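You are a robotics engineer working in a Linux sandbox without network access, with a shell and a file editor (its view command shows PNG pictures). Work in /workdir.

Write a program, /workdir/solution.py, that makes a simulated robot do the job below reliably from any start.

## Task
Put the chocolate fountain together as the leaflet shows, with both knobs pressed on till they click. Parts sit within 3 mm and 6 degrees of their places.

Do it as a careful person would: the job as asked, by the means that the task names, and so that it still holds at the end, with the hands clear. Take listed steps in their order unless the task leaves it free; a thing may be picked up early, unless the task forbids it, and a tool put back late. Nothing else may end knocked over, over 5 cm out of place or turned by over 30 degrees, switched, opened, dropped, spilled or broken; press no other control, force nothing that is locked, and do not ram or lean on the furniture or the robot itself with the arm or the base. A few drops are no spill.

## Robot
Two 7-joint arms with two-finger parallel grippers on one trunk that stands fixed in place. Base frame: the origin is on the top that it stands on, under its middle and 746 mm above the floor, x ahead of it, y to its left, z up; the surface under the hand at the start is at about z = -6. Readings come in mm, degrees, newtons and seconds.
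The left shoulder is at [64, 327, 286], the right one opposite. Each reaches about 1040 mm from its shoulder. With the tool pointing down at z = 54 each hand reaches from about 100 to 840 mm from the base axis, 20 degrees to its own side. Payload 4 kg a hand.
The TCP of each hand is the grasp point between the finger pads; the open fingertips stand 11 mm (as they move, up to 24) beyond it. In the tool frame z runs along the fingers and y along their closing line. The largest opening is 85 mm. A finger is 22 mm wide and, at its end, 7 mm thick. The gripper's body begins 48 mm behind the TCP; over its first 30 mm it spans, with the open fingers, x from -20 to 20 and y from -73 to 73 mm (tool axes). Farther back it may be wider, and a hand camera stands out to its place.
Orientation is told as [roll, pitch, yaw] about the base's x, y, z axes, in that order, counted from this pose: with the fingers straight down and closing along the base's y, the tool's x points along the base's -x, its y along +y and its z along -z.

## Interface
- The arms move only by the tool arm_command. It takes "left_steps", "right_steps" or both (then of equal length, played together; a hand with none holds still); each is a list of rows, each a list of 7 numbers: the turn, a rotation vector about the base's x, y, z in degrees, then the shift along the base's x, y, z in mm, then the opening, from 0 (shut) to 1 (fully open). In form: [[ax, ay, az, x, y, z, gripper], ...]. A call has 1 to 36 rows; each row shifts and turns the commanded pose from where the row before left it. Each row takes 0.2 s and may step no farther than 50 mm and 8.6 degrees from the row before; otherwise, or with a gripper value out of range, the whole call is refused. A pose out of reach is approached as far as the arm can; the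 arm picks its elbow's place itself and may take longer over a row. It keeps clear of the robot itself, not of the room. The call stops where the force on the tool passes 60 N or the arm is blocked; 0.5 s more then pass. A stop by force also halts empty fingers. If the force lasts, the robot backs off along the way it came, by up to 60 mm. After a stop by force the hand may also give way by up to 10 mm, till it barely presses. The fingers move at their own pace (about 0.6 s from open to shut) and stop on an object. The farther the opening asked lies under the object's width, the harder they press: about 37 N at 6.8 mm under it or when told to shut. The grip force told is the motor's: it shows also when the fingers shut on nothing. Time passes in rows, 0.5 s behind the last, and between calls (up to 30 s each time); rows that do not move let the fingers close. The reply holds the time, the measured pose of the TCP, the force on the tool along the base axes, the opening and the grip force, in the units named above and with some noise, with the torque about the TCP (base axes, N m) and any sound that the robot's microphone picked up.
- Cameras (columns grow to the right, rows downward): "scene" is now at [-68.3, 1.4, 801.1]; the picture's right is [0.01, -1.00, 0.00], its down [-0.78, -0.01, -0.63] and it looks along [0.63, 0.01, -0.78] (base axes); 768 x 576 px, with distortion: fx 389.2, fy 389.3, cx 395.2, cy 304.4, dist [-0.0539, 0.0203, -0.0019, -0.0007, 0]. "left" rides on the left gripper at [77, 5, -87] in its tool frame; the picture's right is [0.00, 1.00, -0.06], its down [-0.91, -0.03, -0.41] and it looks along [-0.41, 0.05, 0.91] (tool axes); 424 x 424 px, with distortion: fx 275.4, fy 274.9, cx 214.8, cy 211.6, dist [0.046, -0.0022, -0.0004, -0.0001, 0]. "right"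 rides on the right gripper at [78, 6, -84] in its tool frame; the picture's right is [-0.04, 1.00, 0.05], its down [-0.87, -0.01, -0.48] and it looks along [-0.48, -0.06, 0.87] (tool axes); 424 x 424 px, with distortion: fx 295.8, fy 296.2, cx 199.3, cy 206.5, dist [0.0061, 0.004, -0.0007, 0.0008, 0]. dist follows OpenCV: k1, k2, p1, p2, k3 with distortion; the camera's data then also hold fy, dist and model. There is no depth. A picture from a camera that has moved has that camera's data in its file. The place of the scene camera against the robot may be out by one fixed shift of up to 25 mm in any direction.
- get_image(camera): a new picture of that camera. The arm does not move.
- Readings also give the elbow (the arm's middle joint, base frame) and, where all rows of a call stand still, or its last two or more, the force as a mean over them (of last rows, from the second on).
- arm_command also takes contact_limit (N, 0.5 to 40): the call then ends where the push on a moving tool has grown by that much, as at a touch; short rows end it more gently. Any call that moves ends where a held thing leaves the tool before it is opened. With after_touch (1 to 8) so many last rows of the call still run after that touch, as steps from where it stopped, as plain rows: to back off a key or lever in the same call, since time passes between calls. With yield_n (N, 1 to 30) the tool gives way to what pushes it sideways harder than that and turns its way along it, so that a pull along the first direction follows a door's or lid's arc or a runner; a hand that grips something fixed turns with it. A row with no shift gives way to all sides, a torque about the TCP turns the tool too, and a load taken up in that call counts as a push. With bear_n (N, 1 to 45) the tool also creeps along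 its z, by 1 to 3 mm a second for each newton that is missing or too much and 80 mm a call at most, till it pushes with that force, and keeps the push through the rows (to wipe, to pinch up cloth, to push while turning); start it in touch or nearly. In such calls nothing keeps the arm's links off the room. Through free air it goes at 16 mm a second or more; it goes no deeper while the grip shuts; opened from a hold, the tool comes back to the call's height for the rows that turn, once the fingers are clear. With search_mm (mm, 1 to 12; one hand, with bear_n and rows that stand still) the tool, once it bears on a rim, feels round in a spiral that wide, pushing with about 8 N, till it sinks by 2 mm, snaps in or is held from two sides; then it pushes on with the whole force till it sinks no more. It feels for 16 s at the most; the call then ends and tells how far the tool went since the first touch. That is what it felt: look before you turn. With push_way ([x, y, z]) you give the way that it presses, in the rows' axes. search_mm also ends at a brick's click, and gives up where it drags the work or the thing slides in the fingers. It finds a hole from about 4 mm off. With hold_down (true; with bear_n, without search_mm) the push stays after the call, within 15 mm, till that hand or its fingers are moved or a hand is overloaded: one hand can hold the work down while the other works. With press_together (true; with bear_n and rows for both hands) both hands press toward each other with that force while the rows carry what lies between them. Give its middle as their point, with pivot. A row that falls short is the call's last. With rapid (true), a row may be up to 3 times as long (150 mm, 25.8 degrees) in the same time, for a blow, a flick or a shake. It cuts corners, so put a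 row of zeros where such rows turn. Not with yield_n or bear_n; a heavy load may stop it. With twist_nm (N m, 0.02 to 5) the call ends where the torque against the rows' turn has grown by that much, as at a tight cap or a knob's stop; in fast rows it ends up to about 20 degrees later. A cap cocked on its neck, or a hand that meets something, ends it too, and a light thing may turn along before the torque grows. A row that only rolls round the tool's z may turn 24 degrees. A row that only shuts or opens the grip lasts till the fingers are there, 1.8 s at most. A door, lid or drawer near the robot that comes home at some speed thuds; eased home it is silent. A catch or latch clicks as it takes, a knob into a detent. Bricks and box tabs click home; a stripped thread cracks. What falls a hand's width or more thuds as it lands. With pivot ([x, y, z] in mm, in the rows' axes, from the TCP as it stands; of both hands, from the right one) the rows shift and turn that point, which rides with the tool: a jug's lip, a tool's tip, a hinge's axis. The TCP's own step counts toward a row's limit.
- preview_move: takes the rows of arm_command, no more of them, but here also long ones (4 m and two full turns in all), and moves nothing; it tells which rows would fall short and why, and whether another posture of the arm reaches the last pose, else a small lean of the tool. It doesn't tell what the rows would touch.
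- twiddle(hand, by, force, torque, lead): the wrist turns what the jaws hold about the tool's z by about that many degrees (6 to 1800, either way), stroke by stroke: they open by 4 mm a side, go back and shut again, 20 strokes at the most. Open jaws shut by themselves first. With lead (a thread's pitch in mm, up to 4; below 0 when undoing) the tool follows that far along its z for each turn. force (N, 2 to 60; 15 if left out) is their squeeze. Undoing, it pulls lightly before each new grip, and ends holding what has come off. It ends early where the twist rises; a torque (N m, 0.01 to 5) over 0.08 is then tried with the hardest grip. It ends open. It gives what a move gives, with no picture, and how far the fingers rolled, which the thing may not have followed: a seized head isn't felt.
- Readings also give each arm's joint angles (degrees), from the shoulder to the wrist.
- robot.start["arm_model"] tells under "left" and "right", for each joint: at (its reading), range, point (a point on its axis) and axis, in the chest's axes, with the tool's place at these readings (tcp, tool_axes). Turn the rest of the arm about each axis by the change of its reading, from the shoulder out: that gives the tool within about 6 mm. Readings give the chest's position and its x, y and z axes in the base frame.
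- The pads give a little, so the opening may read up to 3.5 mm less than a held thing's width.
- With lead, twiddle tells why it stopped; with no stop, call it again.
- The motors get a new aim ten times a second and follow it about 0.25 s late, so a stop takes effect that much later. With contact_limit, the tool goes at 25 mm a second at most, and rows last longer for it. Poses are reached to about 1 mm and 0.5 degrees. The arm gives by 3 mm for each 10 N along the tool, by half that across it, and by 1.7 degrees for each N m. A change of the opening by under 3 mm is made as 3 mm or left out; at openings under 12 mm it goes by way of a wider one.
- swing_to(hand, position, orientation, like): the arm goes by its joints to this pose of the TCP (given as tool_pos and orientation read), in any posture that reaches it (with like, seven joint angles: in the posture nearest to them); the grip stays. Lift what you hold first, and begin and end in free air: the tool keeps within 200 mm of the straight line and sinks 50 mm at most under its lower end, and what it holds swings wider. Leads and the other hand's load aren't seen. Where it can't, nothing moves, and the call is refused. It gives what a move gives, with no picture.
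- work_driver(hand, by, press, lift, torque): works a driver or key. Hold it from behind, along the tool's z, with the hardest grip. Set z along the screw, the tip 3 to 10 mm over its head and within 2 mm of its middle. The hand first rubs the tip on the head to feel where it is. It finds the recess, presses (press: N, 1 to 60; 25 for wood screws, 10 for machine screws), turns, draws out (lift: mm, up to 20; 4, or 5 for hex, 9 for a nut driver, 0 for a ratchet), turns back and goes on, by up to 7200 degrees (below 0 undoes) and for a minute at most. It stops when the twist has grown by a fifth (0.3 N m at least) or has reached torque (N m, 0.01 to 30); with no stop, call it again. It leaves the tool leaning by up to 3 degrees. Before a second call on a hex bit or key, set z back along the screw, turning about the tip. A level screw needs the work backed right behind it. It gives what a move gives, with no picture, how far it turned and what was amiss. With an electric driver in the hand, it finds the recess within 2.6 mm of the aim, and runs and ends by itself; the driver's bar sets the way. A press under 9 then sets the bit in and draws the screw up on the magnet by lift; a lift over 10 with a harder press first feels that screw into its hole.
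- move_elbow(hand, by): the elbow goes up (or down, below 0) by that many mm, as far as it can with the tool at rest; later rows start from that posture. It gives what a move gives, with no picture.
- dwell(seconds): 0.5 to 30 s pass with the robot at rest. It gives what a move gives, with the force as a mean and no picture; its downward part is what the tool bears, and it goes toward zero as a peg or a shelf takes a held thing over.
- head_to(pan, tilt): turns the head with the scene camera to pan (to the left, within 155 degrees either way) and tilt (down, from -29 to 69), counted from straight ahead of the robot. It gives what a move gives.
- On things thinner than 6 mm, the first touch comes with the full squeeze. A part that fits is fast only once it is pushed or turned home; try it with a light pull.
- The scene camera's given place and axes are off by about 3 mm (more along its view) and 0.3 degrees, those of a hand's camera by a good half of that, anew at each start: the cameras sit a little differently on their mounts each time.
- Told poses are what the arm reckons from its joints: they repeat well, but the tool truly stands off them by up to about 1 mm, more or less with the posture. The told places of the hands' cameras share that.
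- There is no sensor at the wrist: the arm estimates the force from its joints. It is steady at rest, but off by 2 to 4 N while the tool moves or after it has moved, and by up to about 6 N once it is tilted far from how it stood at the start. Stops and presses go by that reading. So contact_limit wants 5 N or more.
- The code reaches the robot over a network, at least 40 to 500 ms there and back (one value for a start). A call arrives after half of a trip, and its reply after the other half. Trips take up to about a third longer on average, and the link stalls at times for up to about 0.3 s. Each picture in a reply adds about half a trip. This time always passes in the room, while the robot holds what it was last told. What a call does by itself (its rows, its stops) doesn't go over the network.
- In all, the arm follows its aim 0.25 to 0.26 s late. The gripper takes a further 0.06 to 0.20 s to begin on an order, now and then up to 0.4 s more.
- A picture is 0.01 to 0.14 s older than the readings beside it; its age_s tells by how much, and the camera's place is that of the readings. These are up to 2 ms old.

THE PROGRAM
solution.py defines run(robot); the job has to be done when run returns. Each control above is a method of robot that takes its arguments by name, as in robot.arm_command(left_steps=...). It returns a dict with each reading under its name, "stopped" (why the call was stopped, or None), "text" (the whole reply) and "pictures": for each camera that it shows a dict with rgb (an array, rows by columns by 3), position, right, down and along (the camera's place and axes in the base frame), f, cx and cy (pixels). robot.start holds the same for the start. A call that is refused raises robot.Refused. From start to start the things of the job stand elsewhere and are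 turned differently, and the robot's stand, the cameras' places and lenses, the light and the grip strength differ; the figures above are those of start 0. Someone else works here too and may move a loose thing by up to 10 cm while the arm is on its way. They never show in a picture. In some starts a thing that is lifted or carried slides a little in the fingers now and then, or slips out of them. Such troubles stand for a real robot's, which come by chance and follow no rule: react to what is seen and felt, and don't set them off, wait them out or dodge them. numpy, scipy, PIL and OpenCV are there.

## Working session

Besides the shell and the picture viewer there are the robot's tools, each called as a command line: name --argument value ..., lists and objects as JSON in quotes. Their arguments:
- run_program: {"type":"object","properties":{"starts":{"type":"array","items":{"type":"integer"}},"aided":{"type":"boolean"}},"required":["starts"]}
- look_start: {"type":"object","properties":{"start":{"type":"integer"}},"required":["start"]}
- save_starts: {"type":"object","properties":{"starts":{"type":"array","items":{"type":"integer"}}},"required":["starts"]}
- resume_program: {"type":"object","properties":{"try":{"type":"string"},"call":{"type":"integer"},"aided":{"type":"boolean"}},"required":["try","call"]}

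Start 0 reads:
clock: 0.0
left_tool_pos: [433.8, 328.1, 319.9]
left_orientation: [0.0, -0.1, 0.1]
left_contact_force: [-0.1, -0.3, 0.1]
left_moment: [0.07, -0.01, 0.0]
left_gripper_width: 85.2
left_finger_force: 0.1
left_joint angles: [123.2, -42.6, 77.0, 95.5, 41.5, 94.6, 133.3]
left_elbow: [221.7, 559.0, 599.9]
right_tool_pos: [376.3, -10.9, 311.5]
right_orientation: [0.0, 0.0, 0.0]
right_contact_force: [0.0, 0.0, 0.0]
right_moment: [-0.01, 0.0, 0.02]
right_gripper_width: 85.2
right_finger_force: 0.1
right_joint angles: [43.5, 19.6, -2.3, 81.6, 0.8, 78.8, 134.2]
right_elbow: [166.0, -237.0, 682.1]
chest position: [-0.1, 0.0, 285.8]
chest axes: [[1.0, 0.0, 0.0], [0.0, 1.0, 0.0], [0.0, 0.0, 1.0]]
head pan, tilt: [0.8, 51.1]
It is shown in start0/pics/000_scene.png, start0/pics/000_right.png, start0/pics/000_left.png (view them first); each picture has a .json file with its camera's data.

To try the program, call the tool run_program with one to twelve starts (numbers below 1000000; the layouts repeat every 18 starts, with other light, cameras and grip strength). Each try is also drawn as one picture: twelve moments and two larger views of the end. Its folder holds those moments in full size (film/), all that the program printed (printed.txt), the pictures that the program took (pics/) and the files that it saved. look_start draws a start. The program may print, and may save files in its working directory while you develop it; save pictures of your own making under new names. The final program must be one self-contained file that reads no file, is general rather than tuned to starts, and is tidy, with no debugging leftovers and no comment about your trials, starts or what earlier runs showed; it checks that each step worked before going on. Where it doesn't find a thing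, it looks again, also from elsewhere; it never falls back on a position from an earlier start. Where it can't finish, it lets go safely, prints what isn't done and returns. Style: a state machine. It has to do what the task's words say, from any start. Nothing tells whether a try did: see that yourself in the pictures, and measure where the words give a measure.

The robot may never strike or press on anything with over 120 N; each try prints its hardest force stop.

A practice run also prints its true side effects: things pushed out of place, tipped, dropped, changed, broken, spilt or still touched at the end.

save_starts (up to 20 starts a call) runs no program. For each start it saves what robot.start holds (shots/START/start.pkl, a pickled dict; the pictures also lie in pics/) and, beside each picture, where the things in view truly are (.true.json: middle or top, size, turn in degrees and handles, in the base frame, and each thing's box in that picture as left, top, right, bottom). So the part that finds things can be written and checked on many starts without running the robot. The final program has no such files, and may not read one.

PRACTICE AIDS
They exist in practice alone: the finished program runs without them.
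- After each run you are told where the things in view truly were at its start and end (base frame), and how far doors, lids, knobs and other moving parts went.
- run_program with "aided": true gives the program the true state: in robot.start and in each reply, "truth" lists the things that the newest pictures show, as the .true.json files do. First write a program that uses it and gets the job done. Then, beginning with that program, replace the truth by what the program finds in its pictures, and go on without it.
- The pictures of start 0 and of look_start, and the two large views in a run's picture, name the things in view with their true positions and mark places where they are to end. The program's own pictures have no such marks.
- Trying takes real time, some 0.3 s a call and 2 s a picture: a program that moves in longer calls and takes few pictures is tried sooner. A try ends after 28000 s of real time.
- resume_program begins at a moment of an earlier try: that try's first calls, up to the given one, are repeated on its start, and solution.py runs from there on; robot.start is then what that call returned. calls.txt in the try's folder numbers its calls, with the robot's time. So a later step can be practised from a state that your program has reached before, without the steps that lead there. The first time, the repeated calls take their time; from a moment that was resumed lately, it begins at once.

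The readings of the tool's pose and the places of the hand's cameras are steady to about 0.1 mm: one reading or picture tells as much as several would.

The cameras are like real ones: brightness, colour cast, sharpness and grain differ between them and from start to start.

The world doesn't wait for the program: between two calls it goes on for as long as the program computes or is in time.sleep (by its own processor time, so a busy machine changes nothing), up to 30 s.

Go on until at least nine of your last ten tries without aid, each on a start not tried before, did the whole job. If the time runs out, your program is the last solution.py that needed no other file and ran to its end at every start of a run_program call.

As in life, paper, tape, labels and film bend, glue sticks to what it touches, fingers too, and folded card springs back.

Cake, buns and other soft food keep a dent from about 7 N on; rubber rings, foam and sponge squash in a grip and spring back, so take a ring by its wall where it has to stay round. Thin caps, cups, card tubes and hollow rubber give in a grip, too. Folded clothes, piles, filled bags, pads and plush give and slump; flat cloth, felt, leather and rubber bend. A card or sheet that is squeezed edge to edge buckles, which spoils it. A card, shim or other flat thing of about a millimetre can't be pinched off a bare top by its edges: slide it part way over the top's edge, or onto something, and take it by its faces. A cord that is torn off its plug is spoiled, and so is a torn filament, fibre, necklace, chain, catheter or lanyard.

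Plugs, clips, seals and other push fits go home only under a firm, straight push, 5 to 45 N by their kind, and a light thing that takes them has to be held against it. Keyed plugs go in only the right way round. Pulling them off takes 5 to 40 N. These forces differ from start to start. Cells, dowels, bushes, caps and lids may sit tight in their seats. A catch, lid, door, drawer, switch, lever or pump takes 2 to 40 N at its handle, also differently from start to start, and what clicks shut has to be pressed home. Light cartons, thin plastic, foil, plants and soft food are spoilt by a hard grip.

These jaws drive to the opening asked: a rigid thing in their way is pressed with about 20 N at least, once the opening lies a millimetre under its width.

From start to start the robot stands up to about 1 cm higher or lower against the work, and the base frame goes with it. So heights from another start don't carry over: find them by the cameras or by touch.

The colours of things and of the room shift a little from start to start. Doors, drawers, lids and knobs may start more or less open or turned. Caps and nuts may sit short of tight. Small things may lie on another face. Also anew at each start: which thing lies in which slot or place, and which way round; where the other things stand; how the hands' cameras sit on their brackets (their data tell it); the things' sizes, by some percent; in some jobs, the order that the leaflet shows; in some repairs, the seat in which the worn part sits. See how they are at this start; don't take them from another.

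```bash
cd /workdir && ls -laR . | head -50 && cat start0/pics/*.json; nproc; free -g; python3 -c "import cv2, scipy, numpy; print(cv2.__version__, scipy.__version__, numpy.__version__)"; pip list 2>/dev/null
```

```text
.:
total 16
drwxr-xr-x  4 agent agent 4096 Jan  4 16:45 .
drwxr-xr-x 22 root  root  4096 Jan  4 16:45 ..
drwxr-xr-x  2 agent agent 4096 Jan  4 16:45 pics
drwxr-xr-x  3 agent agent 4096 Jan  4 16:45 start0

./pics:
total 8
drwxr-xr-x 2 agent agent 4096 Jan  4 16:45 .
drwxr-xr-x 4 agent agent 4096 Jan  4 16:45 ..

./start0:
total 12
drwxr-xr-x 3 agent agent 4096 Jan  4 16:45 .
drwxr-xr-x 4 agent agent 4096 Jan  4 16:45 ..
drwxr-xr-x 2 agent agent 4096 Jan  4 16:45 pics

./start0/pics:
total 1204
drwxr-xr-x 2 agent agent   4096 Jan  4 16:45 .
drwxr-xr-x 3 agent agent   4096 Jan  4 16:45 ..
-rw-r--r-- 1 agent agent    274 Jan  1  1970 000_left.json
-rw-r--r-- 1 agent agent 224893 Jan  1  1970 000_left.png
-rw-r--r-- 1 agent agent    273 Jan  1  1970 000_right.json
-rw-r--r-- 1 agent agent 301423 Jan  1  1970 000_right.png
-rw-r--r-- 1 agent agent    271 Jan  1  1970 000_scene.json
-rw-r--r-- 1 agent agent 683932 Jan  1  1970 000_scene.png
{"position": [356.3, 333.7, 406.9], "right": [0.0004, 0.9986, 0.0539], "down": [0.9106, -0.0227, 0.4126], "along": [0.4132, 0.0488, -0.9094], "f": 275.4, "cx": 214.8, "cy": 211.6, "fy": 274.9, "dist": [0.046, -0.0022, -0.0004, -0.0001, 0], "model": "radial", "age_s": 0.111}{"position": [298.9, -3.9, 395.0], "right": [0.0355, 0.9979, -0.0543], "down": [0.8752, -0.0048, 0.4837], "along": [0.4825, -0.0646, -0.8736], "f": 295.8, "cx": 199.3, "cy": 206.5, "fy": 296.2, "dist": [0.0061, 0.004, -0.0007, 0.0008, 0], "model": "radial", "age_s": 0.096}{"position": [-68.3, 1.4, 801.1], "right": [0.0148, -0.9999, 0.0], "down": [-0.778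, -0.0115, -0.6282], "along": [0.6281, 0.0093, -0.7781], "f": 389.2, "cx": 395.2, "cy": 304.4, "fy": 389.3, "dist": [-0.0539, 0.0203, -0.0019, -0.0007, 0], "model": "radial", "age_s": 0.12}2
               total        used        free      shared  buff/cache   available
Mem:               3           0           3           0           0           3
Swap:              0           0           0
4.12.0 1.16.1 2.3.5
```

View /workdir/start0/pics/000_scene.png

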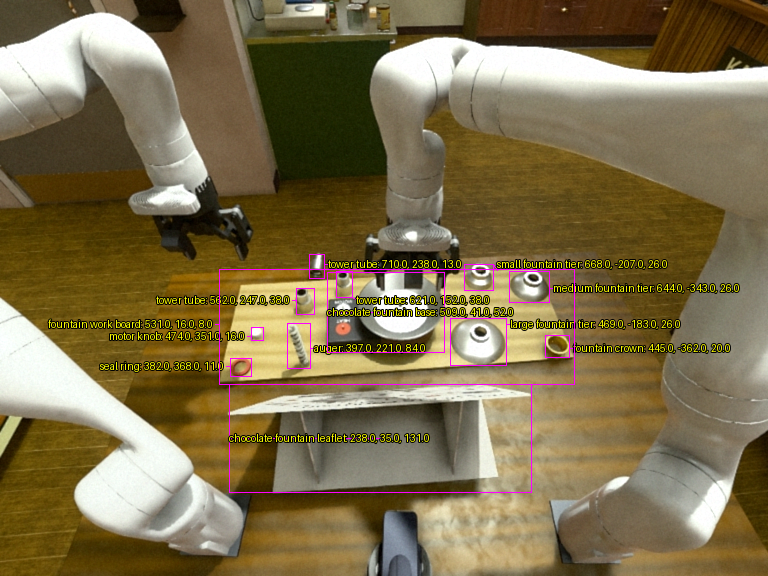

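View /workdir/start0/pics/000_right.png

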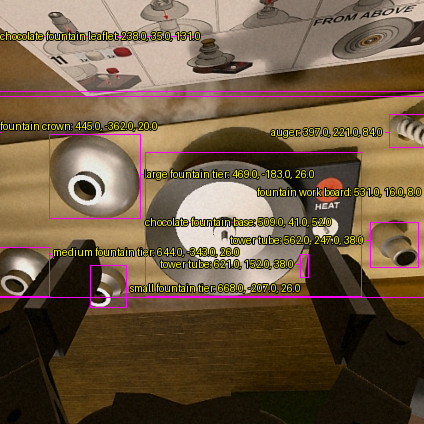

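View /workdir/start0/pics/000_left.png

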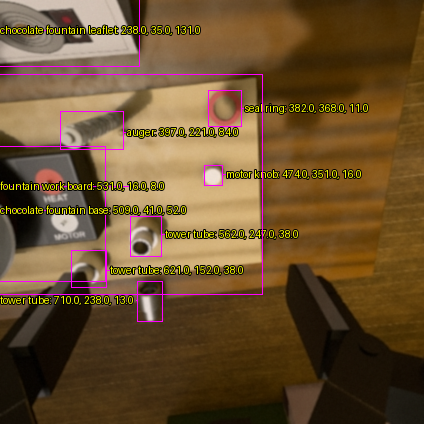

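save_starts --starts '[0,1,2,3,4,5,6,7,8,9,10,11,12,13,14,15,16,17]'

```text
shots/0: start.pkl, pics/000_scene.true.json, pics/000_right.true.json, pics/000_left.true.json
shots/1: start.pkl, pics/000_scene.true.json, pics/000_right.true.json, pics/000_left.true.json
shots/2: start.pkl, pics/000_scene.true.json, pics/000_right.true.json, pics/000_left.true.json
shots/3: start.pkl, pics/000_scene.true.json, pics/000_right.true.json, pics/000_left.true.json
shots/4: start.pkl, pics/000_scene.true.json, pics/000_right.true.json, pics/000_left.true.json
shots/5: start.pkl, pics/000_scene.true.json, pics/000_right.true.json, pics/000_left.true.json
shots/6: start.pkl, pics/000_scene.true.json, pics/000_right.true.json, pics/000_left.true.json
shots/7: start.pkl, pics/000_scene.true.json, pics/000_right.true.json, pics/000_left.true.json
shots/8: start.pkl, pics/000_scene.true.json, pics/000_right.true.json, pics/000_left.true.json
shots/9: start.pkl, pics/000_scene.true.json, pics/000_right.true.json, pics/000_left.true.json
shots/10: start.pkl, pics/000_scene.true.json, pics/000_right.true.json, pics/000_left.true.json
shots/11: start.pkl, pics/000_scene.true.json, pics/000_right.true.json, pics/000_left.true.json
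shots/12: start.pkl, pics/000_scene.true.json, pics/000_right.true.json, pics/000_left.true.json
shots/13: start.pkl, pics/000_scene.true.json, pics/000_right.true.json, pics/000_left.true.json
shots/14: start.pkl, pics/000_scene.true.json, pics/000_right.true.json, pics/000_left.true.json
shots/15: start.pkl, pics/000_scene.true.json, pics/000_right.true.json, pics/000_left.true.json
shots/16: start.pkl, pics/000_scene.true.json, pics/000_right.true.json, pics/000_left.true.json
shots/17: start.pkl, pics/000_scene.true.json, pics/000_right.true.json, pics/000_left.true.json
```

look_start --start 1

```text
clock: 0.0
left_tool_pos: [423.8, 177.5, 341.9]
left_orientation: [0.0, 0.0, 0.0]
left_contact_force: [0.0, 0.3, 0.4]
left_moment: [-0.05, 0.0, 0.0]
left_gripper_width: 85.1
left_finger_force: 0.1
left_joint angles: [2.2, 13.3, -26.2, 86.4, 5.9, 81.7, 151.4]
left_elbow: [154.2, 332.9, 696.0]
right_tool_pos: [484.3, -247.1, 293.5]
right_orientation: [0.0, -0.1, 0.0]
right_contact_force: [-0.1, 0.0, 0.0]
right_moment: [0.01, -0.01, 0.0]
right_gripper_width: 85.1
right_finger_force: 0.1
right_joint angles: [-29.6, 31.7, -66.6, 86.1, 29.2, 81.3, 141.7]
right_elbow: [243.0, -445.1, 646.9]
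chest position: [-0.1, 0.1, 285.7]
chest axes: [[1.0, 0.0002, 0.0], [-0.0002, 1.0, 0.0], [0.0, 0.0, 1.0]]
head pan, tilt: [-9.9, 53.1]
pictures: runs/002_start1/pics/000_scene.png, runs/002_start1/pics/000_right.png, runs/002_start1/pics/000_left.png
```

```bash
cd /workdir && ls shots/0 shots/0/pics; cat shots/0/pics/000_scene.true.json; echo; python3 -c "
import pickle
d=pickle.load(open('shots/0/start.pkl','rb'))
for k,v in d.items():
    if k=='pictures':
        for c,p in v.items(): print(c,{a:(b if a!='rgb' else b.shape) for a,b in p.items()})
    else: print(k,':',v)
"
```

```text
shots/0:
pics
start.pkl

shots/0/pics:
000_left.json
000_left.png
000_left.true.json
000_right.json
000_right.png
000_right.true.json
000_scene.json
000_scene.png
000_scene.true.json
{"time_s": 0.0, "things": [{"name": "seal ring", "centre": [382.0, 368.0, 11.0], "corners": [[373.0, 387.0, 8.0], [362.0, 363.0, 8.0], [389.0, 347.0, 8.0], [402.0, 376.0, 8.0]], "top_z": 14.0, "box": [230, 358, 251, 376]}, {"name": "auger", "centre": [397.0, 221.0, 84.0], "size": [20.0, 20.0, 154.0], "yaw": -156.0, "tilt": 0, "foot_top_z": [7.0, 161.0], "box": [287, 323, 310, 368]}, {"name": "tower tube", "centre": [710.0, 238.0, 13.0], "size": [40.0, 40.0, 60.0], "yaw": 91.0, "tilt": 90, "foot_top_z": [-12.0, 37.0], "box": [309, 254, 324, 278]}, {"name": "large fountain tier", "centre": [469.0, -183.0, 26.0], "size": [133.0, 133.0, 37.0], "yaw": -5.0, "tilt": 0, "foot_top_z": [7.0, 44.0], "box": [450, 318, 506, 365]}, {"name": "tower tube", "centre": [621.0, 152.0, 38.0], "size": [40.0, 40.0, 60.0], "yaw": -125.0, "tilt": 0, "foot_top_z": [7.0, 68.0], "box": [336, 271, 352, 297]}, {"name": "medium fountain tier", "centre": [644.0, -343.0, 26.0], "size": [105.0, 105.0, 37.0], "yaw": 8.0, "tilt": 0, "foot_top_z":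 [7.0, 44.0], "box": [509, 271, 549, 302]}, {"name": "tower tube", "centre": [562.0, 247.0, 38.0], "size": [40.0, 40.0, 60.0], "yaw": 163.0, "tilt": 0, "foot_top_z": [7.0, 68.0], "box": [296, 288, 314, 314]}, {"name": "small fountain tier", "centre": [668.0, -207.0, 26.0], "size": [78.0, 78.0, 37.0], "yaw": -100.0, "tilt": 0, "foot_top_z": [7.0, 44.0], "box": [464, 264, 493, 290]}, {"name": "fountain crown", "centre": [445.0, -362.0, 20.0], "size": [53.0, 53.0, 26.0], "yaw": -30.0, "tilt": 0, "foot_top_z": [7.0, 34.0], "box": [545, 335, 569, 357]}, {"name": "motor knob", "centre": [474.0, 351.0, 16.0], "size": [26.0, 26.0, 18.0], "yaw": -122.0, "tilt": 0, "foot_top_z": [7.0, 25.0], "box": [251, 327, 263, 340]}, {"name": "chocolate fountain leaflet", "centre": [238.0, 35.0, 131.0], "size": [434.0, 199.0, 274.0], "yaw": 95.0, "tilt": 0, "foot_top_z": [-6.0, 268.0], "box": [229, 384, 531, 492]}, {"name": "chocolate fountain base", "centre": [509.0, 41.0, 52.0], "size": [274.0, 196.0, 90.0], "yaw": 96.0, "tilt": 0, "foot_top_z": [7.0, 97.0], "box": [327, 272, 444, 352]}, {"name": "fountain work board", "centre": [531.0, 16.0, 8.0], "size": [819.0, 292.0, 29.0], "yaw": 96.0, "tilt": 0, "foot_top_z": [-6.0, 23.0], "box": [219, 269, 574, 384]}]}
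stopped : None
text : clock: 0.0
left_tool_pos: [433.8, 328.1, 319.9]
left_orientation: [0.0, -0.1, 0.1]
left_contact_force: [-0.1, -0.3, 0.1]
left_moment: [0.07, -0.01, 0.0]
left_gripper_width: 85.2
left_finger_force: 0.1
left_joint angles: [123.2, -42.6, 77.0, 95.5, 41.5, 94.6, 133.3]
left_elbow: [221.7, 559.0, 599.9]
right_tool_pos: [376.3, -10.9, 311.5]
right_orientation: [0.0, 0.0, 0.0]
right_contact_force: [0.0, 0.0, 0.0]
right_moment: [-0.01, 0.0, 0.02]
right_gripper_width: 85.2
right_finger_force: 0.1
right_joint angles: [43.5, 19.6, -2.3, 81.6, 0.8, 78.8, 134.2]
right_elbow: [166.0, -237.0, 682.1]
chest position: [-0.1, 0.0, 285.8]
chest axes: [[1.0, 0.0, 0.0], [0.0, 1.0, 0.0], [0.0, 0.0, 1.0]]
head pan, tilt: [0.8, 51.1]
clock : 0.0
left_tool_pos : [433.8, 328.1, 319.9]
left_orientation : [0.0, -0.1, 0.1]
left_contact_force : [-0.1, -0.3, 0.1]
left_moment : [0.07, -0.01, 0.0]
left_gripper_width : 85.2
left_finger_force : 0.1
left_joint angles : [123.2, -42.6, 77.0, 95.5, 41.5, 94.6, 133.3]
left_elbow : [221.7, 559.0, 599.9]
right_tool_pos : [376.3, -10.9, 311.5]
right_orientation : [0.0, 0.0, 0.0]
right_contact_force : [0.0, 0.0, 0.0]
right_moment : [-0.01, 0.0, 0.02]
right_gripper_width : 85.2
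right_finger_force : 0.1
right_joint angles : [43.5, 19.6, -2.3, 81.6, 0.8, 78.8, 134.2]
right_elbow : [166.0, -237.0, 682.1]
chest position : [-0.1, 0.0, 285.8]
chest axes : [[1.0, 0.0, 0.0], [0.0, 1.0, 0.0], [0.0, 0.0, 1.0]]
head pan, tilt : [0.8, 51.1]
scene {'position': array([-68.3,   1.4, 801.1]), 'right': array([ 0.0148, -0.9999,  0.    ]), 'down': array([-0.778 , -0.0115, -0.6282]), 'along': array([ 0.6281,  0.0093, -0.7781]), 'f': 389.2, 'cx': 395.2, 'cy': 304.4, 'fy': 389.3, 'dist': array([-0.0539,  0.0203, -0.0019, -0.0007,  0.    ]), 'model': 'radial', 'age_s': 0.12, 'rgb': (576, 768, 3)}
right {'position': array([298.9,  -3.9, 395. ]), 'right': array([ 0.0355,  0.9979, -0.0543]), 'down': array([ 0.8752, -0.0048,  0.4837]), 'along': array([ 0.4825, -0.0646, -0.8736]), 'f': 295.8, 'cx': 199.3, 'cy': 206.5, 'fy': 296.2, 'dist': array([ 0.0061,  0.004 , -0.0007,  0.0008,  0.    ]), 'model': 'radial', 'age_s': 0.096, 'rgb': (424, 424, 3)}
left {'position': array([356.3, 333.7, 406.9]), 'right': array([4.000e-04, 9.986e-01, 5.390e-02]), 'down': array([ 0.9106, -0.0227,  0.4126]), 'along': array([ 0.4132,  0.0488, -0.9094]), 'f': 275.4, 'cx': 214.8, 'cy': 211.6, 'fy': 274.9, 'dist': array([ 0.046 , -0.0022, -0.0004, -0.0001,  0.    ]), 'model': 'radial', 'age_s': 0.111, 'rgb': (424, 424, 3)}
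arm_model : {'left': {'at': [123.18, -42.61, 76.96, 95.54, 41.47, 94.58, 133.33], 'range': [[-175.0, 175.0], [-126.0, 126.0], [-175.0, 175.0], [2.0, 145.0], [-175.0, 175.0], [-117.0, 117.0], [-175.0, 175.0]], 'point': [[60.0, 330.0, -128.3], [64.5, 327.1, 0.0], [147.8, 442.8, 154.9], [222.0, 558.9, 313.9], [361.1, 405.0, 335.0], [433.6, 328.2, 343.6], [433.7, 328.1, 176.1]], 'axis': [[0.0, 0.0, -1.0], [0.8369, -0.5473, 0.0], [0.3705, 0.5666, 0.736], [0.5813, 0.4766, -0.6595], [0.6853, -0.7238, 0.0809], [0.7261, 0.6876, 0.0008], [0.0013, -0.0003, -1.0]], 'slides': [False, False, False, False, False, False, False], 'tcp': [433.9, 328.0, 34.1], 'tool_axes': [[-1.0, -0.0018, -0.0013], [-0.0018, 1.0, -0.0003], [0.0013, -0.0003, -1.0]]}, 'right': {'at': [43.49, 19.62, -2.3, 81.6, 0.8, 78.78, 134.17], 'range': [[-175.0, 175.0], [-126.0, 126.0], [-175.0, 175.0], [2.0, 145.0], [-175.0, 175.0], [-117.0, 117.0], [-175.0, 175.0]], 'point': [[60.0, -330.0, -128.3], [63.7, -333.9, 0.0], [119.3, -289.9, 198.2], [166.0, -236.8, 396.5], [304.0, -85.8, 356.0], [376.3, -11.1, 335.4], [376.2, -11.0, 168.0]], 'axis': [[0.0, 0.0, 1.0], [-0.6883, 0.7255, 0.0], [-0.2436, -0.2311, -0.9419], [-0.7151, 0.6988, 0.0135], [-0.6837, -0.7034, 0.1944], [-0.7171, 0.697, -0.0002], [-0.0003, 0.0, 1.0]], 'slides': [False, False, False, False, False, False, False], 'tcp': [376.2, -11.0, 25.9], 'tool_axes': [[-1.0, 0.0003, -0.0003], [0.0003, 1.0, 0.0], [0.0003, 0.0, -1.0]]}}
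```

View /workdir/runs/002_start1/pics/000_scene.png

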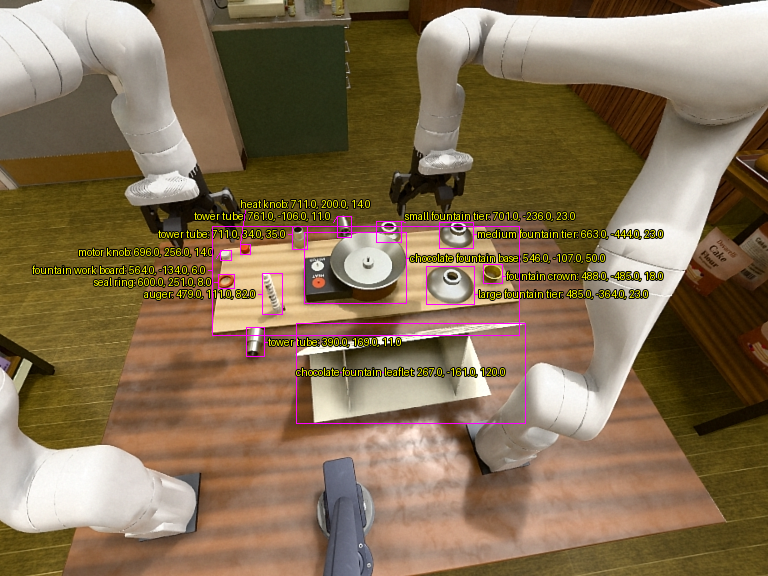

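```bash
cd /workdir && cat > tab.py <<'E'
import json,glob,numpy as np,pickle
for s in range(18):
    T={}
    for c in ['scene','left','right']:
        for t in json.load(open(f'shots/{s}/pics/000_{c}.true.json'))['things']:
            T[(t['name'],tuple(t['centre']))]=t
    b=[t for t in T.values() if t['name']=='fountain work board'][0]
    a=np.radians(b['yaw']-90); R=np.array([[np.cos(a),-np.sin(a)],[np.sin(a),np.cos(a)]])
    d=pickle.load(open(f'shots/{s}/start.pkl','rb'))
    print('== start',s,b['centre'],b['yaw'],b['size'],b['foot_top_z'], d['left_tool_pos'],d['right_tool_pos'],d['head pan, tilt'])
    for k in sorted(T):
        t=T[k]
        if t is b: continue
        l=R.T@(np.array(t['centre'][:2])-b['centre'][:2])
        print('  %-28s'%t['name'],t['centre'],'loc',np.round(l),t.get('size'),t.get('yaw'),t.get('tilt'),t.get('foot_top_z',t.get('top_z')),{x:t[x] for x in t if x not in ('name','centre','size','yaw','tilt','foot_top_z','box','top_z','corners')} or '')
E
python3 tab.py | sed 's/\.0//g' | head -150
```

```text
== start 0 [531, 16, 8] 96 [819, 292, 29] [-6, 23] [433.8, 328.1, 319.9] [376.3, -10.9, 311.5] [0.8, 51.1]
  auger                        [397, 221, 84] loc [-112.  218.] [20, 20, 154] -156 0 [7, 161] 
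  chocolate fountain base      [509, 41, 52] loc [-19.  27.] [274, 196, 90] 96 0 [7, 97] 
  chocolate fountain leaflet   [238, 35, 131] loc [-289.   50.] [434, 199, 274] 95 0 [-6, 268] 
  fountain crown               [445, -362, 20] loc [-125. -367.] [53, 53, 26] -30 0 [7, 34] 
  large fountain tier          [469, -183, 26] loc [ -82. -191.] [133, 133, 37] -5 0 [7, 44] 
  medium fountain tier         [644, -343, 26] loc [  75. -369.] [105, 105, 37] 8 0 [7, 44] 
  motor knob                   [474, 351, 16] loc [-22. 339.] [26, 26, 18] -122 0 [7, 25] 
  seal ring                    [382, 368, 11] loc [-111.  366.] None None None 14 
  small fountain tier          [668, -207, 26] loc [ 113. -236.] [78, 78, 37] -100 0 [7, 44] 
  tower tube                   [562, 247, 38] loc [ 55. 226.] [40, 40, 60] 163 0 [7, 68] 
  tower tube                   [621, 152, 38] loc [104. 126.] [40, 40, 60] -125 0 [7, 68] 
  tower tube                   [710, 238, 13] loc [201. 202.] [40, 40, 60] 91 90 [-12, 37] 
== start 1 [564, -134, 6] 87 [816, 291, 29] [-9, 21] [423.8, 177.5, 341.9] [484.3, -247.1, 293.5] [-9.9, 53.1]
  auger                        [479, 111, 82] loc [-98. 240.] [20, 20, 153] 85 0 [5, 159] 
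  chocolate fountain base      [546, -107, 50] loc [-19.  26.] [273, 195, 89] 87 0 [5, 94] 
  chocolate fountain leaflet   [267, -161, 120] loc [-295.  -43.] [406, 186, 257] 89 0 [-9, 248] 
  fountain crown               [488, -485, 18] loc [ -58. -354.] [52, 52, 26] -8 0 [5, 31] 
  heat knob                    [711, 200, 14] loc [129. 341.] [26, 26, 17] -20 0 [5, 23] 
  large fountain tier          [485, -364, 23] loc [ -67. -234.] [132, 132, 37] -148 0 [5, 42] 
  medium fountain tier         [663, -444, 23] loc [ 115. -304.] [105, 105, 37] -46 0 [5, 42] 
  motor knob                   [696, 256, 14] loc [111. 396.] [26, 26, 17] 87 0 [5, 23] 
  seal ring                    [600, 251, 8] loc [ 16. 386.] None None None 11 
  small fountain tier          [701, -236, 23] loc [142. -95.] [78, 78, 37] -119 0 [5, 42] 
  tower tube                   [390, 169, 11] loc [-190.  293.] [40, 40, 60] -98 90 [-14, 35] 
  tower tube                   [711, 34, 35] loc [138. 175.] [40, 40, 60] 64 0 [5, 65] 
  tower tube                   [761, -106, 11] loc [195.  38.] [40, 40, 60] -90 90 [-17, 39] 
== start 2 [549, -15, 7] 90 [835, 298, 30] [-8, 22] [475.1, 443.8, 367.8] [454.3, -69.4, 281.6] [-4.2, 51.3]
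  auger                        [431, 199, 84] loc [-118.  214.] [21, 21, 157] -170 0 [6, 163] 
  chocolate fountain base      [529, 12, 51] loc [-20.  27.] [279, 200, 91] 90 0 [6, 97] 
  chocolate fountain leaflet   [257, -18, 125] loc [-292.   -3.] [421, 193, 266] 86 0 [-8, 257] 
  fountain crown               [432, -407, 19] loc [-117. -392.] [54, 54, 27] 99 0 [6, 32] 
  heat knob                    [491, 316, 15] loc [-58. 331.] [27, 27, 18] -28 0 [6, 24] 
  large fountain tier          [473, -247, 25] loc [ -76. -232.] [135, 135, 38] -52 0 [6, 43] 
  medium fountain tier         [650, -342, 25] loc [ 101. -327.] [107, 107, 38] -122 0 [6, 43] 
  motor knob                   [612, 395, 15] loc [ 63. 410.] [27, 27, 18] -133 0 [6, 24] 
  seal ring                    [683, 378, 9] loc [134. 393.] None None None 12 
  small fountain tier          [721, -205, 20] loc [ 172. -190.] [79, 79, 38] -153 14 [-12, 51] 
  tower tube                   [428, 345, 36] loc [-121.  360.] [41, 41, 62] 89 0 [6, 67] 
  tower tube                   [596, 250, 36] loc [ 47. 265.] [41, 41, 62] -177 0 [6, 67] 
  tower tube                   [690, 97, 36] loc [141. 112.] [41, 41, 62] -100 0 [6, 67] 
== start 3 [529, -8, 9] 88 [802, 286, 29] [-5, 23] [510.4, 444.4, 305.3] [374.4, -38.1, 306.3] [3.1, 53.2]
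  auger                        [426, 208, 84] loc [-110.  212.] [20, 20, 151] 150 0 [8, 159] 
  chocolate fountain base      [511, 19, 52] loc [-19.  26.] [268, 192, 88] 88 0 [8, 96] 
  chocolate fountain leaflet   [237, 29, 132] loc [-293.   27.] [434, 199, 274] 95 0 [-5, 269] 
  fountain crown               [385, -383, 21] loc [-131. -380.] [52, 52, 26] -104 0 [8, 34] 
  heat knob                    [560, 182, 17] loc [ 24. 191.] [26, 26, 17] -175 0 [8, 25] 
  large fountain tier          [556, -208, 26] loc [  34. -199.] [130, 130, 36] -7 0 [8, 44] 
  medium fountain tier         [568, -373, 26] loc [  52. -363.] [103, 103, 36] 154 0 [8, 44] 
  motor knob                   [560, 382, 17] loc [ 17. 391.] [26, 26, 17] 31 0 [8, 25] 
  seal ring                    [494, 375, 12] loc [-48. 382.] None None None 14 
  small fountain tier          [665, -13, 26] loc [136.  -0.] [76, 76, 36] 3 0 [8, 44] 
  tower tube                   [413, 283, 38] loc [-126.  287.] [39, 39, 59] 164 0 [8, 67] 
  tower tube                   [656, 110, 38] loc [123. 122.] [39, 39, 59] 95 0 [8, 67] 
  tower tube                   [737, 340, 14] loc [196. 355.] [39, 39, 59] 78 90 [-10, 38] 
== start 4 [611, -15, 10] 89 [836, 299, 30] [-5, 25] [394.1, 236.5, 364.6] [374.9, -33.8, 336.6] [-0.8, 49]
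  auger                        [523, 196, 88] loc [-92. 209.] [21, 21, 157] -26 0 [9, 166] 
  chocolate fountain base      [591, 13, 55] loc [-20.  28.] [280, 200, 92] 89 0 [9, 100] 
  chocolate fountain leaflet   [317, -2, 121] loc [-294.    8.] [399, 183, 252] 95 0 [-5, 247] 
  fountain crown               [476, -352, 22] loc [-129. -339.] [54, 54, 27] 45 0 [9, 36] 
  heat knob                    [740, 298, 18] loc [124. 315.] [27, 27, 18] -148 0 [9, 27] 
  large fountain tier          [528, -230, 28] loc [ -79. -216.] [135, 135, 38] 54 0 [9, 47] 
  medium fountain tier         [728, -197, 28] loc [ 120. -180.] [108, 108, 38] -106 0 [9, 47] 
  motor knob                   [606, 307, 18] loc [-11. 322.] [27, 27, 18] 167 0 [9, 27] 
  seal ring                    [553, 387, 12] loc [-65. 401.] None None None 15 
  small fountain tier          [753, -49, 28] loc [143. -32.] [80, 80, 38] 63 0 [9, 47] 
  tower tube                   [514, 279, 40] loc [-102.  292.] [41, 41, 62] 22 0 [9, 71] 
  tower tube                   [636, 201, 40] loc [ 21. 216.] [41, 41, 62] 5 0 [9, 71] 
  tower tube                   [746, 128, 40] loc [132. 145.] [41, 41, 62] -40 0 [9, 71] 
== start 5 [587, 33, 5] 90 [779, 278, 28] [-9, 19] [425.2, 461.6, 315.9] [376.1, 0.7, 332.4] [-2.6, 52]
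  auger                        [470, 243, 77] loc [-117.  210.] [19, 19, 146] 115 0 [4, 151] 
  chocolate fountain base      [569, 58, 47] loc [-18.  25.] [260, 186, 85] 90 0 [4, 89] 
  chocolate fountain leaflet   [315, 3, 128] loc [-272.  -30.] [434, 199, 274] 87 0 [-9, 265] 
  fountain crown               [744, -191, 10] loc [ 157. -224.] [50, 50, 25] 150 22 [-15, 34] 
  heat knob                    [605, 278, 12] loc [ 18. 245.] [25, 25, 17] 175 0 [4, 21] 
  large fountain tier          [496, -326, 22] loc [ -91. -359.] [126, 126, 35] -44 0 [4, 39] 
  medium fountain tier         [655, -347, 22] loc [  68. -380.] [100, 100, 35] 164 0 [4, 39] 
  motor knob                   [640, 439, -1] loc [ 53. 406.] [25, 25, 17] -142 0 [-9, 8] 
  seal ring                    [654, 306, 7] loc [ 67. 273.] None None None 10 
  small fountain tier          [718, -65, 22] loc [131. -98.] [74, 74, 35] 129 0 [4, 39] 
  tower tube                   [387, 309, 9] loc [-200.  276.] [38, 38, 57] 96 90 [-14, 33] 
  tower tube                   [600, 340, 33] loc [ 13. 307.] [38, 38, 57] -162 0 [4, 62] 
  tower tube                   [748, 423, 20] loc [161. 390.] [38, 38, 57] 143 0 [-9, 49] 
== start 6 [560, -10, 11] 91 [782, 279, 28] [-3, 25] [429.3, 332.5, 337.8] [455.2, -70, 272.9] [-8.3, 41.3]
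  auger                        [449, 192, 84] loc [-107.  204.] [20, 20, 147] -100 0 [10, 157] 
  chocolate fountain base      [541, 15, 53] loc [-19.  25.] [261, 187, 86] 91 0 [10, 96] 
  chocolate fountain leaflet   [244, 38, 134] loc [-315.   54.] [433, 199, 274] 84 0 [-3, 271] 
  fountain crown               [503, -364, 23] loc [ -63. -353.] [50, 50, 25] 8 0 [10, 35] 
  heat knob                    [546, 251, 18] loc [ -9. 261.] [25, 25, 17] 144 0 [10, 27] 
  large fountain tier          [498, -223, 28] loc [ -66. -212.] [127, 127, 35] -62 0 [10, 45] 
  medium fountain tier         [673, -333, 28] loc [ 107. -325.] [101, 101, 35] 164 0 [10, 45] 
  motor knob                   [417, 361, 18] loc [-137.  373.] [25, 25, 17] 87 0 [10, 27] 
  seal ring                    [692, 170, 13] loc [135. 178.] None None None 16 
  small fountain tier          [697, -226, 28] loc [ 133. -218.] [74, 74, 35] 148 0 [10, 45] 
  tower tube                   [423, 256, 39] loc [-132.  268.] [38, 38, 58] -82 0 [10, 68] 
  tower tube                   [472, 333, 39] loc [-82. 344.] [38, 38, 58] -66 0 [10, 68] 
  tower tube                   [692, 58, 39] loc [133.  66.] [38, 38, 58] 156 0 [10, 68] 
== start 7 [547, 6, 11] 85 [822, 294, 29] [-3, 26] [367.4, 277.4, 369.8] [368.7, -74.3, 342.9] [-2, 51.7]
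  auger                        [487, 217, 88] loc [-78. 205.] [21, 21, 155] 29 0 [10, 165] 
  chocolate fountain base      [529, 35, 55] loc [-20.  27.] [275, 197, 90] 85 0 [10, 100] 
  chocolate fountain leaflet   [259, 88, 134] loc [-294.   57.] [434, 199, 274] 87 0 [-3, 271] 
  fountain crown               [563, -355, 23] loc [  47. -358.] [53, 53, 26] 5 0 [10, 37] 
  heat knob                    [592, 354, 19] loc [ 14. 351.] [26, 26, 18] -12 0 [10, 28] 
  large fountain tier          [455, -215, 29] loc [ -72. -228.] [133, 133, 37] -93 0 [10, 47] 
  medium fountain tier         [658, -324, 29] loc [ 139. -319.] [106, 106, 37] 1 0 [10, 47] 
  motor knob                   [433, 377, 19] loc [-146.  360.] [26, 26, 18] -111 0 [10, 28] 
  seal ring                    [693, 352, 14] loc [115. 357.] None None None 17 
  small fountain tier          [664, -149, 29] loc [ 130. -144.] [78, 78, 37] -169 0 [10, 47] 
  tower tube                   [536, 375, 41] loc [-43. 367.] [40, 40, 61] 130 0 [10, 71] 
  tower tube                   [592, 213, 41] loc [ 27. 210.] [40, 40, 61] -35 0 [10, 71] 
  tower tube                   [689, 59, 41] loc [137.  65.] [40, 40, 61] 1 0 [10, 71] 
== start 8 [552, 34, 13] 93 [809, 289, 29] [-1, 28] [403.6, 452.3, 344.8] [373.8, 35.2, 304.3] [-11, 43.6]
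  auger                        [422, 257, 89] loc [-118.  229.] [20, 20, 152] 70 0 [13, 165] 
  chocolate fountain base      [531, 59, 57] loc [-20.  26.] [271, 193, 89] 93 0 [13, 101] 
  chocolate fountain leaflet   [254, -29, 130] loc [-301.  -47.] [415, 190, 262] 87 0 [-1, 261] 
  fountain crown               [430, -330, 26] loc [-141. -357.] [52, 52, 26] -177 0 [13, 39] 
  heat knob                    [658, 100, 21] loc [109.  60.] [26, 26, 17] 99 0 [13, 30] 
  large fountain tier          [520, -178, 31] loc [ -43. -210.] [131, 131, 37] 105 0 [13, 49] 
  medium fountain tier         [710, -277, 31] loc [ 142. -319.] [104, 104, 37] 134 0 [13, 49] 
  motor knob                   [412, 393, 21] loc [-121.  366.] [26, 26, 17] 101 0 [13, 30] 
  seal ring                    [605, 397, 16] loc [ 72. 360.] None None None 19 
  small fountain tier          [682, -125, 31] loc [ 122. -166.] [77, 77, 37] 18 0 [13, 49] 
  tower tube                   [408, 322, 42] loc [-129.  295.] [39, 39, 60] -30 0 [13, 72] 
  tower tube                   [515, 277, 42] loc [-24. 245.] [39, 39, 60] -77 0 [13, 72] 
  tower tube                   [546, 333, 42] loc [ 10. 299.] [39, 39, 60] 83 0 [13, 72] 
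== start 9 [544, 12, 13] 83 [828, 296, 30] [-2, 27] [470.5, 377.3, 325.7] [376.3, -13.8, 278.4] [-3, 52]
  auger                        [470, 228, 89] loc [-100.  205.] [21, 21, 156] 89 0 [12, 167] 
  chocolate fountain base      [528, 41, 57] loc [-19.  27.] [277, 198, 91] 83 0 [12, 102] 
  chocolate fountain leaflet   [239, -35, 124] loc [-297.  -84.] [401, 184, 253] 87 0 [-2, 251] 
  fountain crown               [557, -161, 25] loc [  34. -170.] [53, 53, 27] -39 0 [12, 38] 
  heat knob                    [573, 338, 20] loc [-11. 327.] [27, 27, 18] 24 0 [12, 29] 
  large fountain tier          [427, -233, 30] loc [ -86. -257.] [134, 134, 37] 31 0 [12, 49] 
  medium fountain tier         [597, -372, 30] loc [  99. -375.] [106, 106, 37] 128 0 [12, 49] 
  motor knob                   [598, 296, 20] loc [ 19. 288.] [27, 27, 18] -48 0 [12, 29] 
  seal ring                    [634, 400, 15] loc [ 42. 396.] None None None 18 
  small fountain tier          [660, -232, 30] loc [ 145. -228.] [79, 79, 37] -32 0 [12, 49] 
  tower tube                   [674, 280, 42] loc [ 96. 282.] [40, 40, 61] -82 0 [12, 73] 
  tower tube                   [690, 72, 42] loc [138.  77.] [40, 40, 61] 65 0 [12, 73] 
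  tower tube                   [717, 391, 42] loc [126. 397.] [40, 40, 61] 92 0 [12, 73] 
== start 10 [551, -109, 10] 87 [806, 288, 29] [-4, 25] [397.7, 231.3, 344.3] [442.3, -125, 295.7] [-8.4, 51.3]
  auger                        [445, 132, 85] loc [-118.  235.] [20, 20, 152] 150 0 [9, 161] 
  chocolate fountain base      [533, -82, 53] loc [-19.  26.] [270, 193, 88] 87 0 [9, 98] 
  chocolate fountain leaflet   [271, -182, 126] loc [-276.  -88.] [413, 189, 261] 85 0 [-4, 257] 
  fountain crown               [410, -473, 22] loc [-122. -371.] [52, 52, 26] 28 0 [9, 35] 
  heat knob                    [697, 262, 18] loc [126. 378.] [26, 26, 17] -98 0 [9, 27] 
  large fountain tier          [472, -315, 28] loc [ -68. -210.] [131, 131, 36] 112 0 [9, 46] 
  medium fountain tier         [610, -486, 28] loc [  79. -373.] [104, 104, 36] 54 0 [9, 46] 
  motor knob                   [645, 270, 18] loc [ 74. 383.] [26, 26, 17] -98 0 [9, 27] 
  seal ring                    [553, 242, 13] loc [-16. 351.] None None None 16 
  small fountain tier          [666, -305, 28] loc [ 125. -190.] [77, 77, 36] 152 0 [9, 46] Exception ignored on flushing sys.stdout:
BrokenPipeError: [Errno 32] Broken pipe
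```

```bash
cd /workdir && python3 -c "
import cv2,numpy as np
ims=[cv2.imread(f'shots/{s}/pics/000_scene.png')[170:500,130:650] for s in range(18)]
for k in range(2):
    g=np.vstack([np.hstack(ims[k*9+i*3:k*9+i*3+3]) for i in range(3)])
    cv2.imwrite(f'pics/grid{k}.png',g)
"
```

```text
(no output)
```

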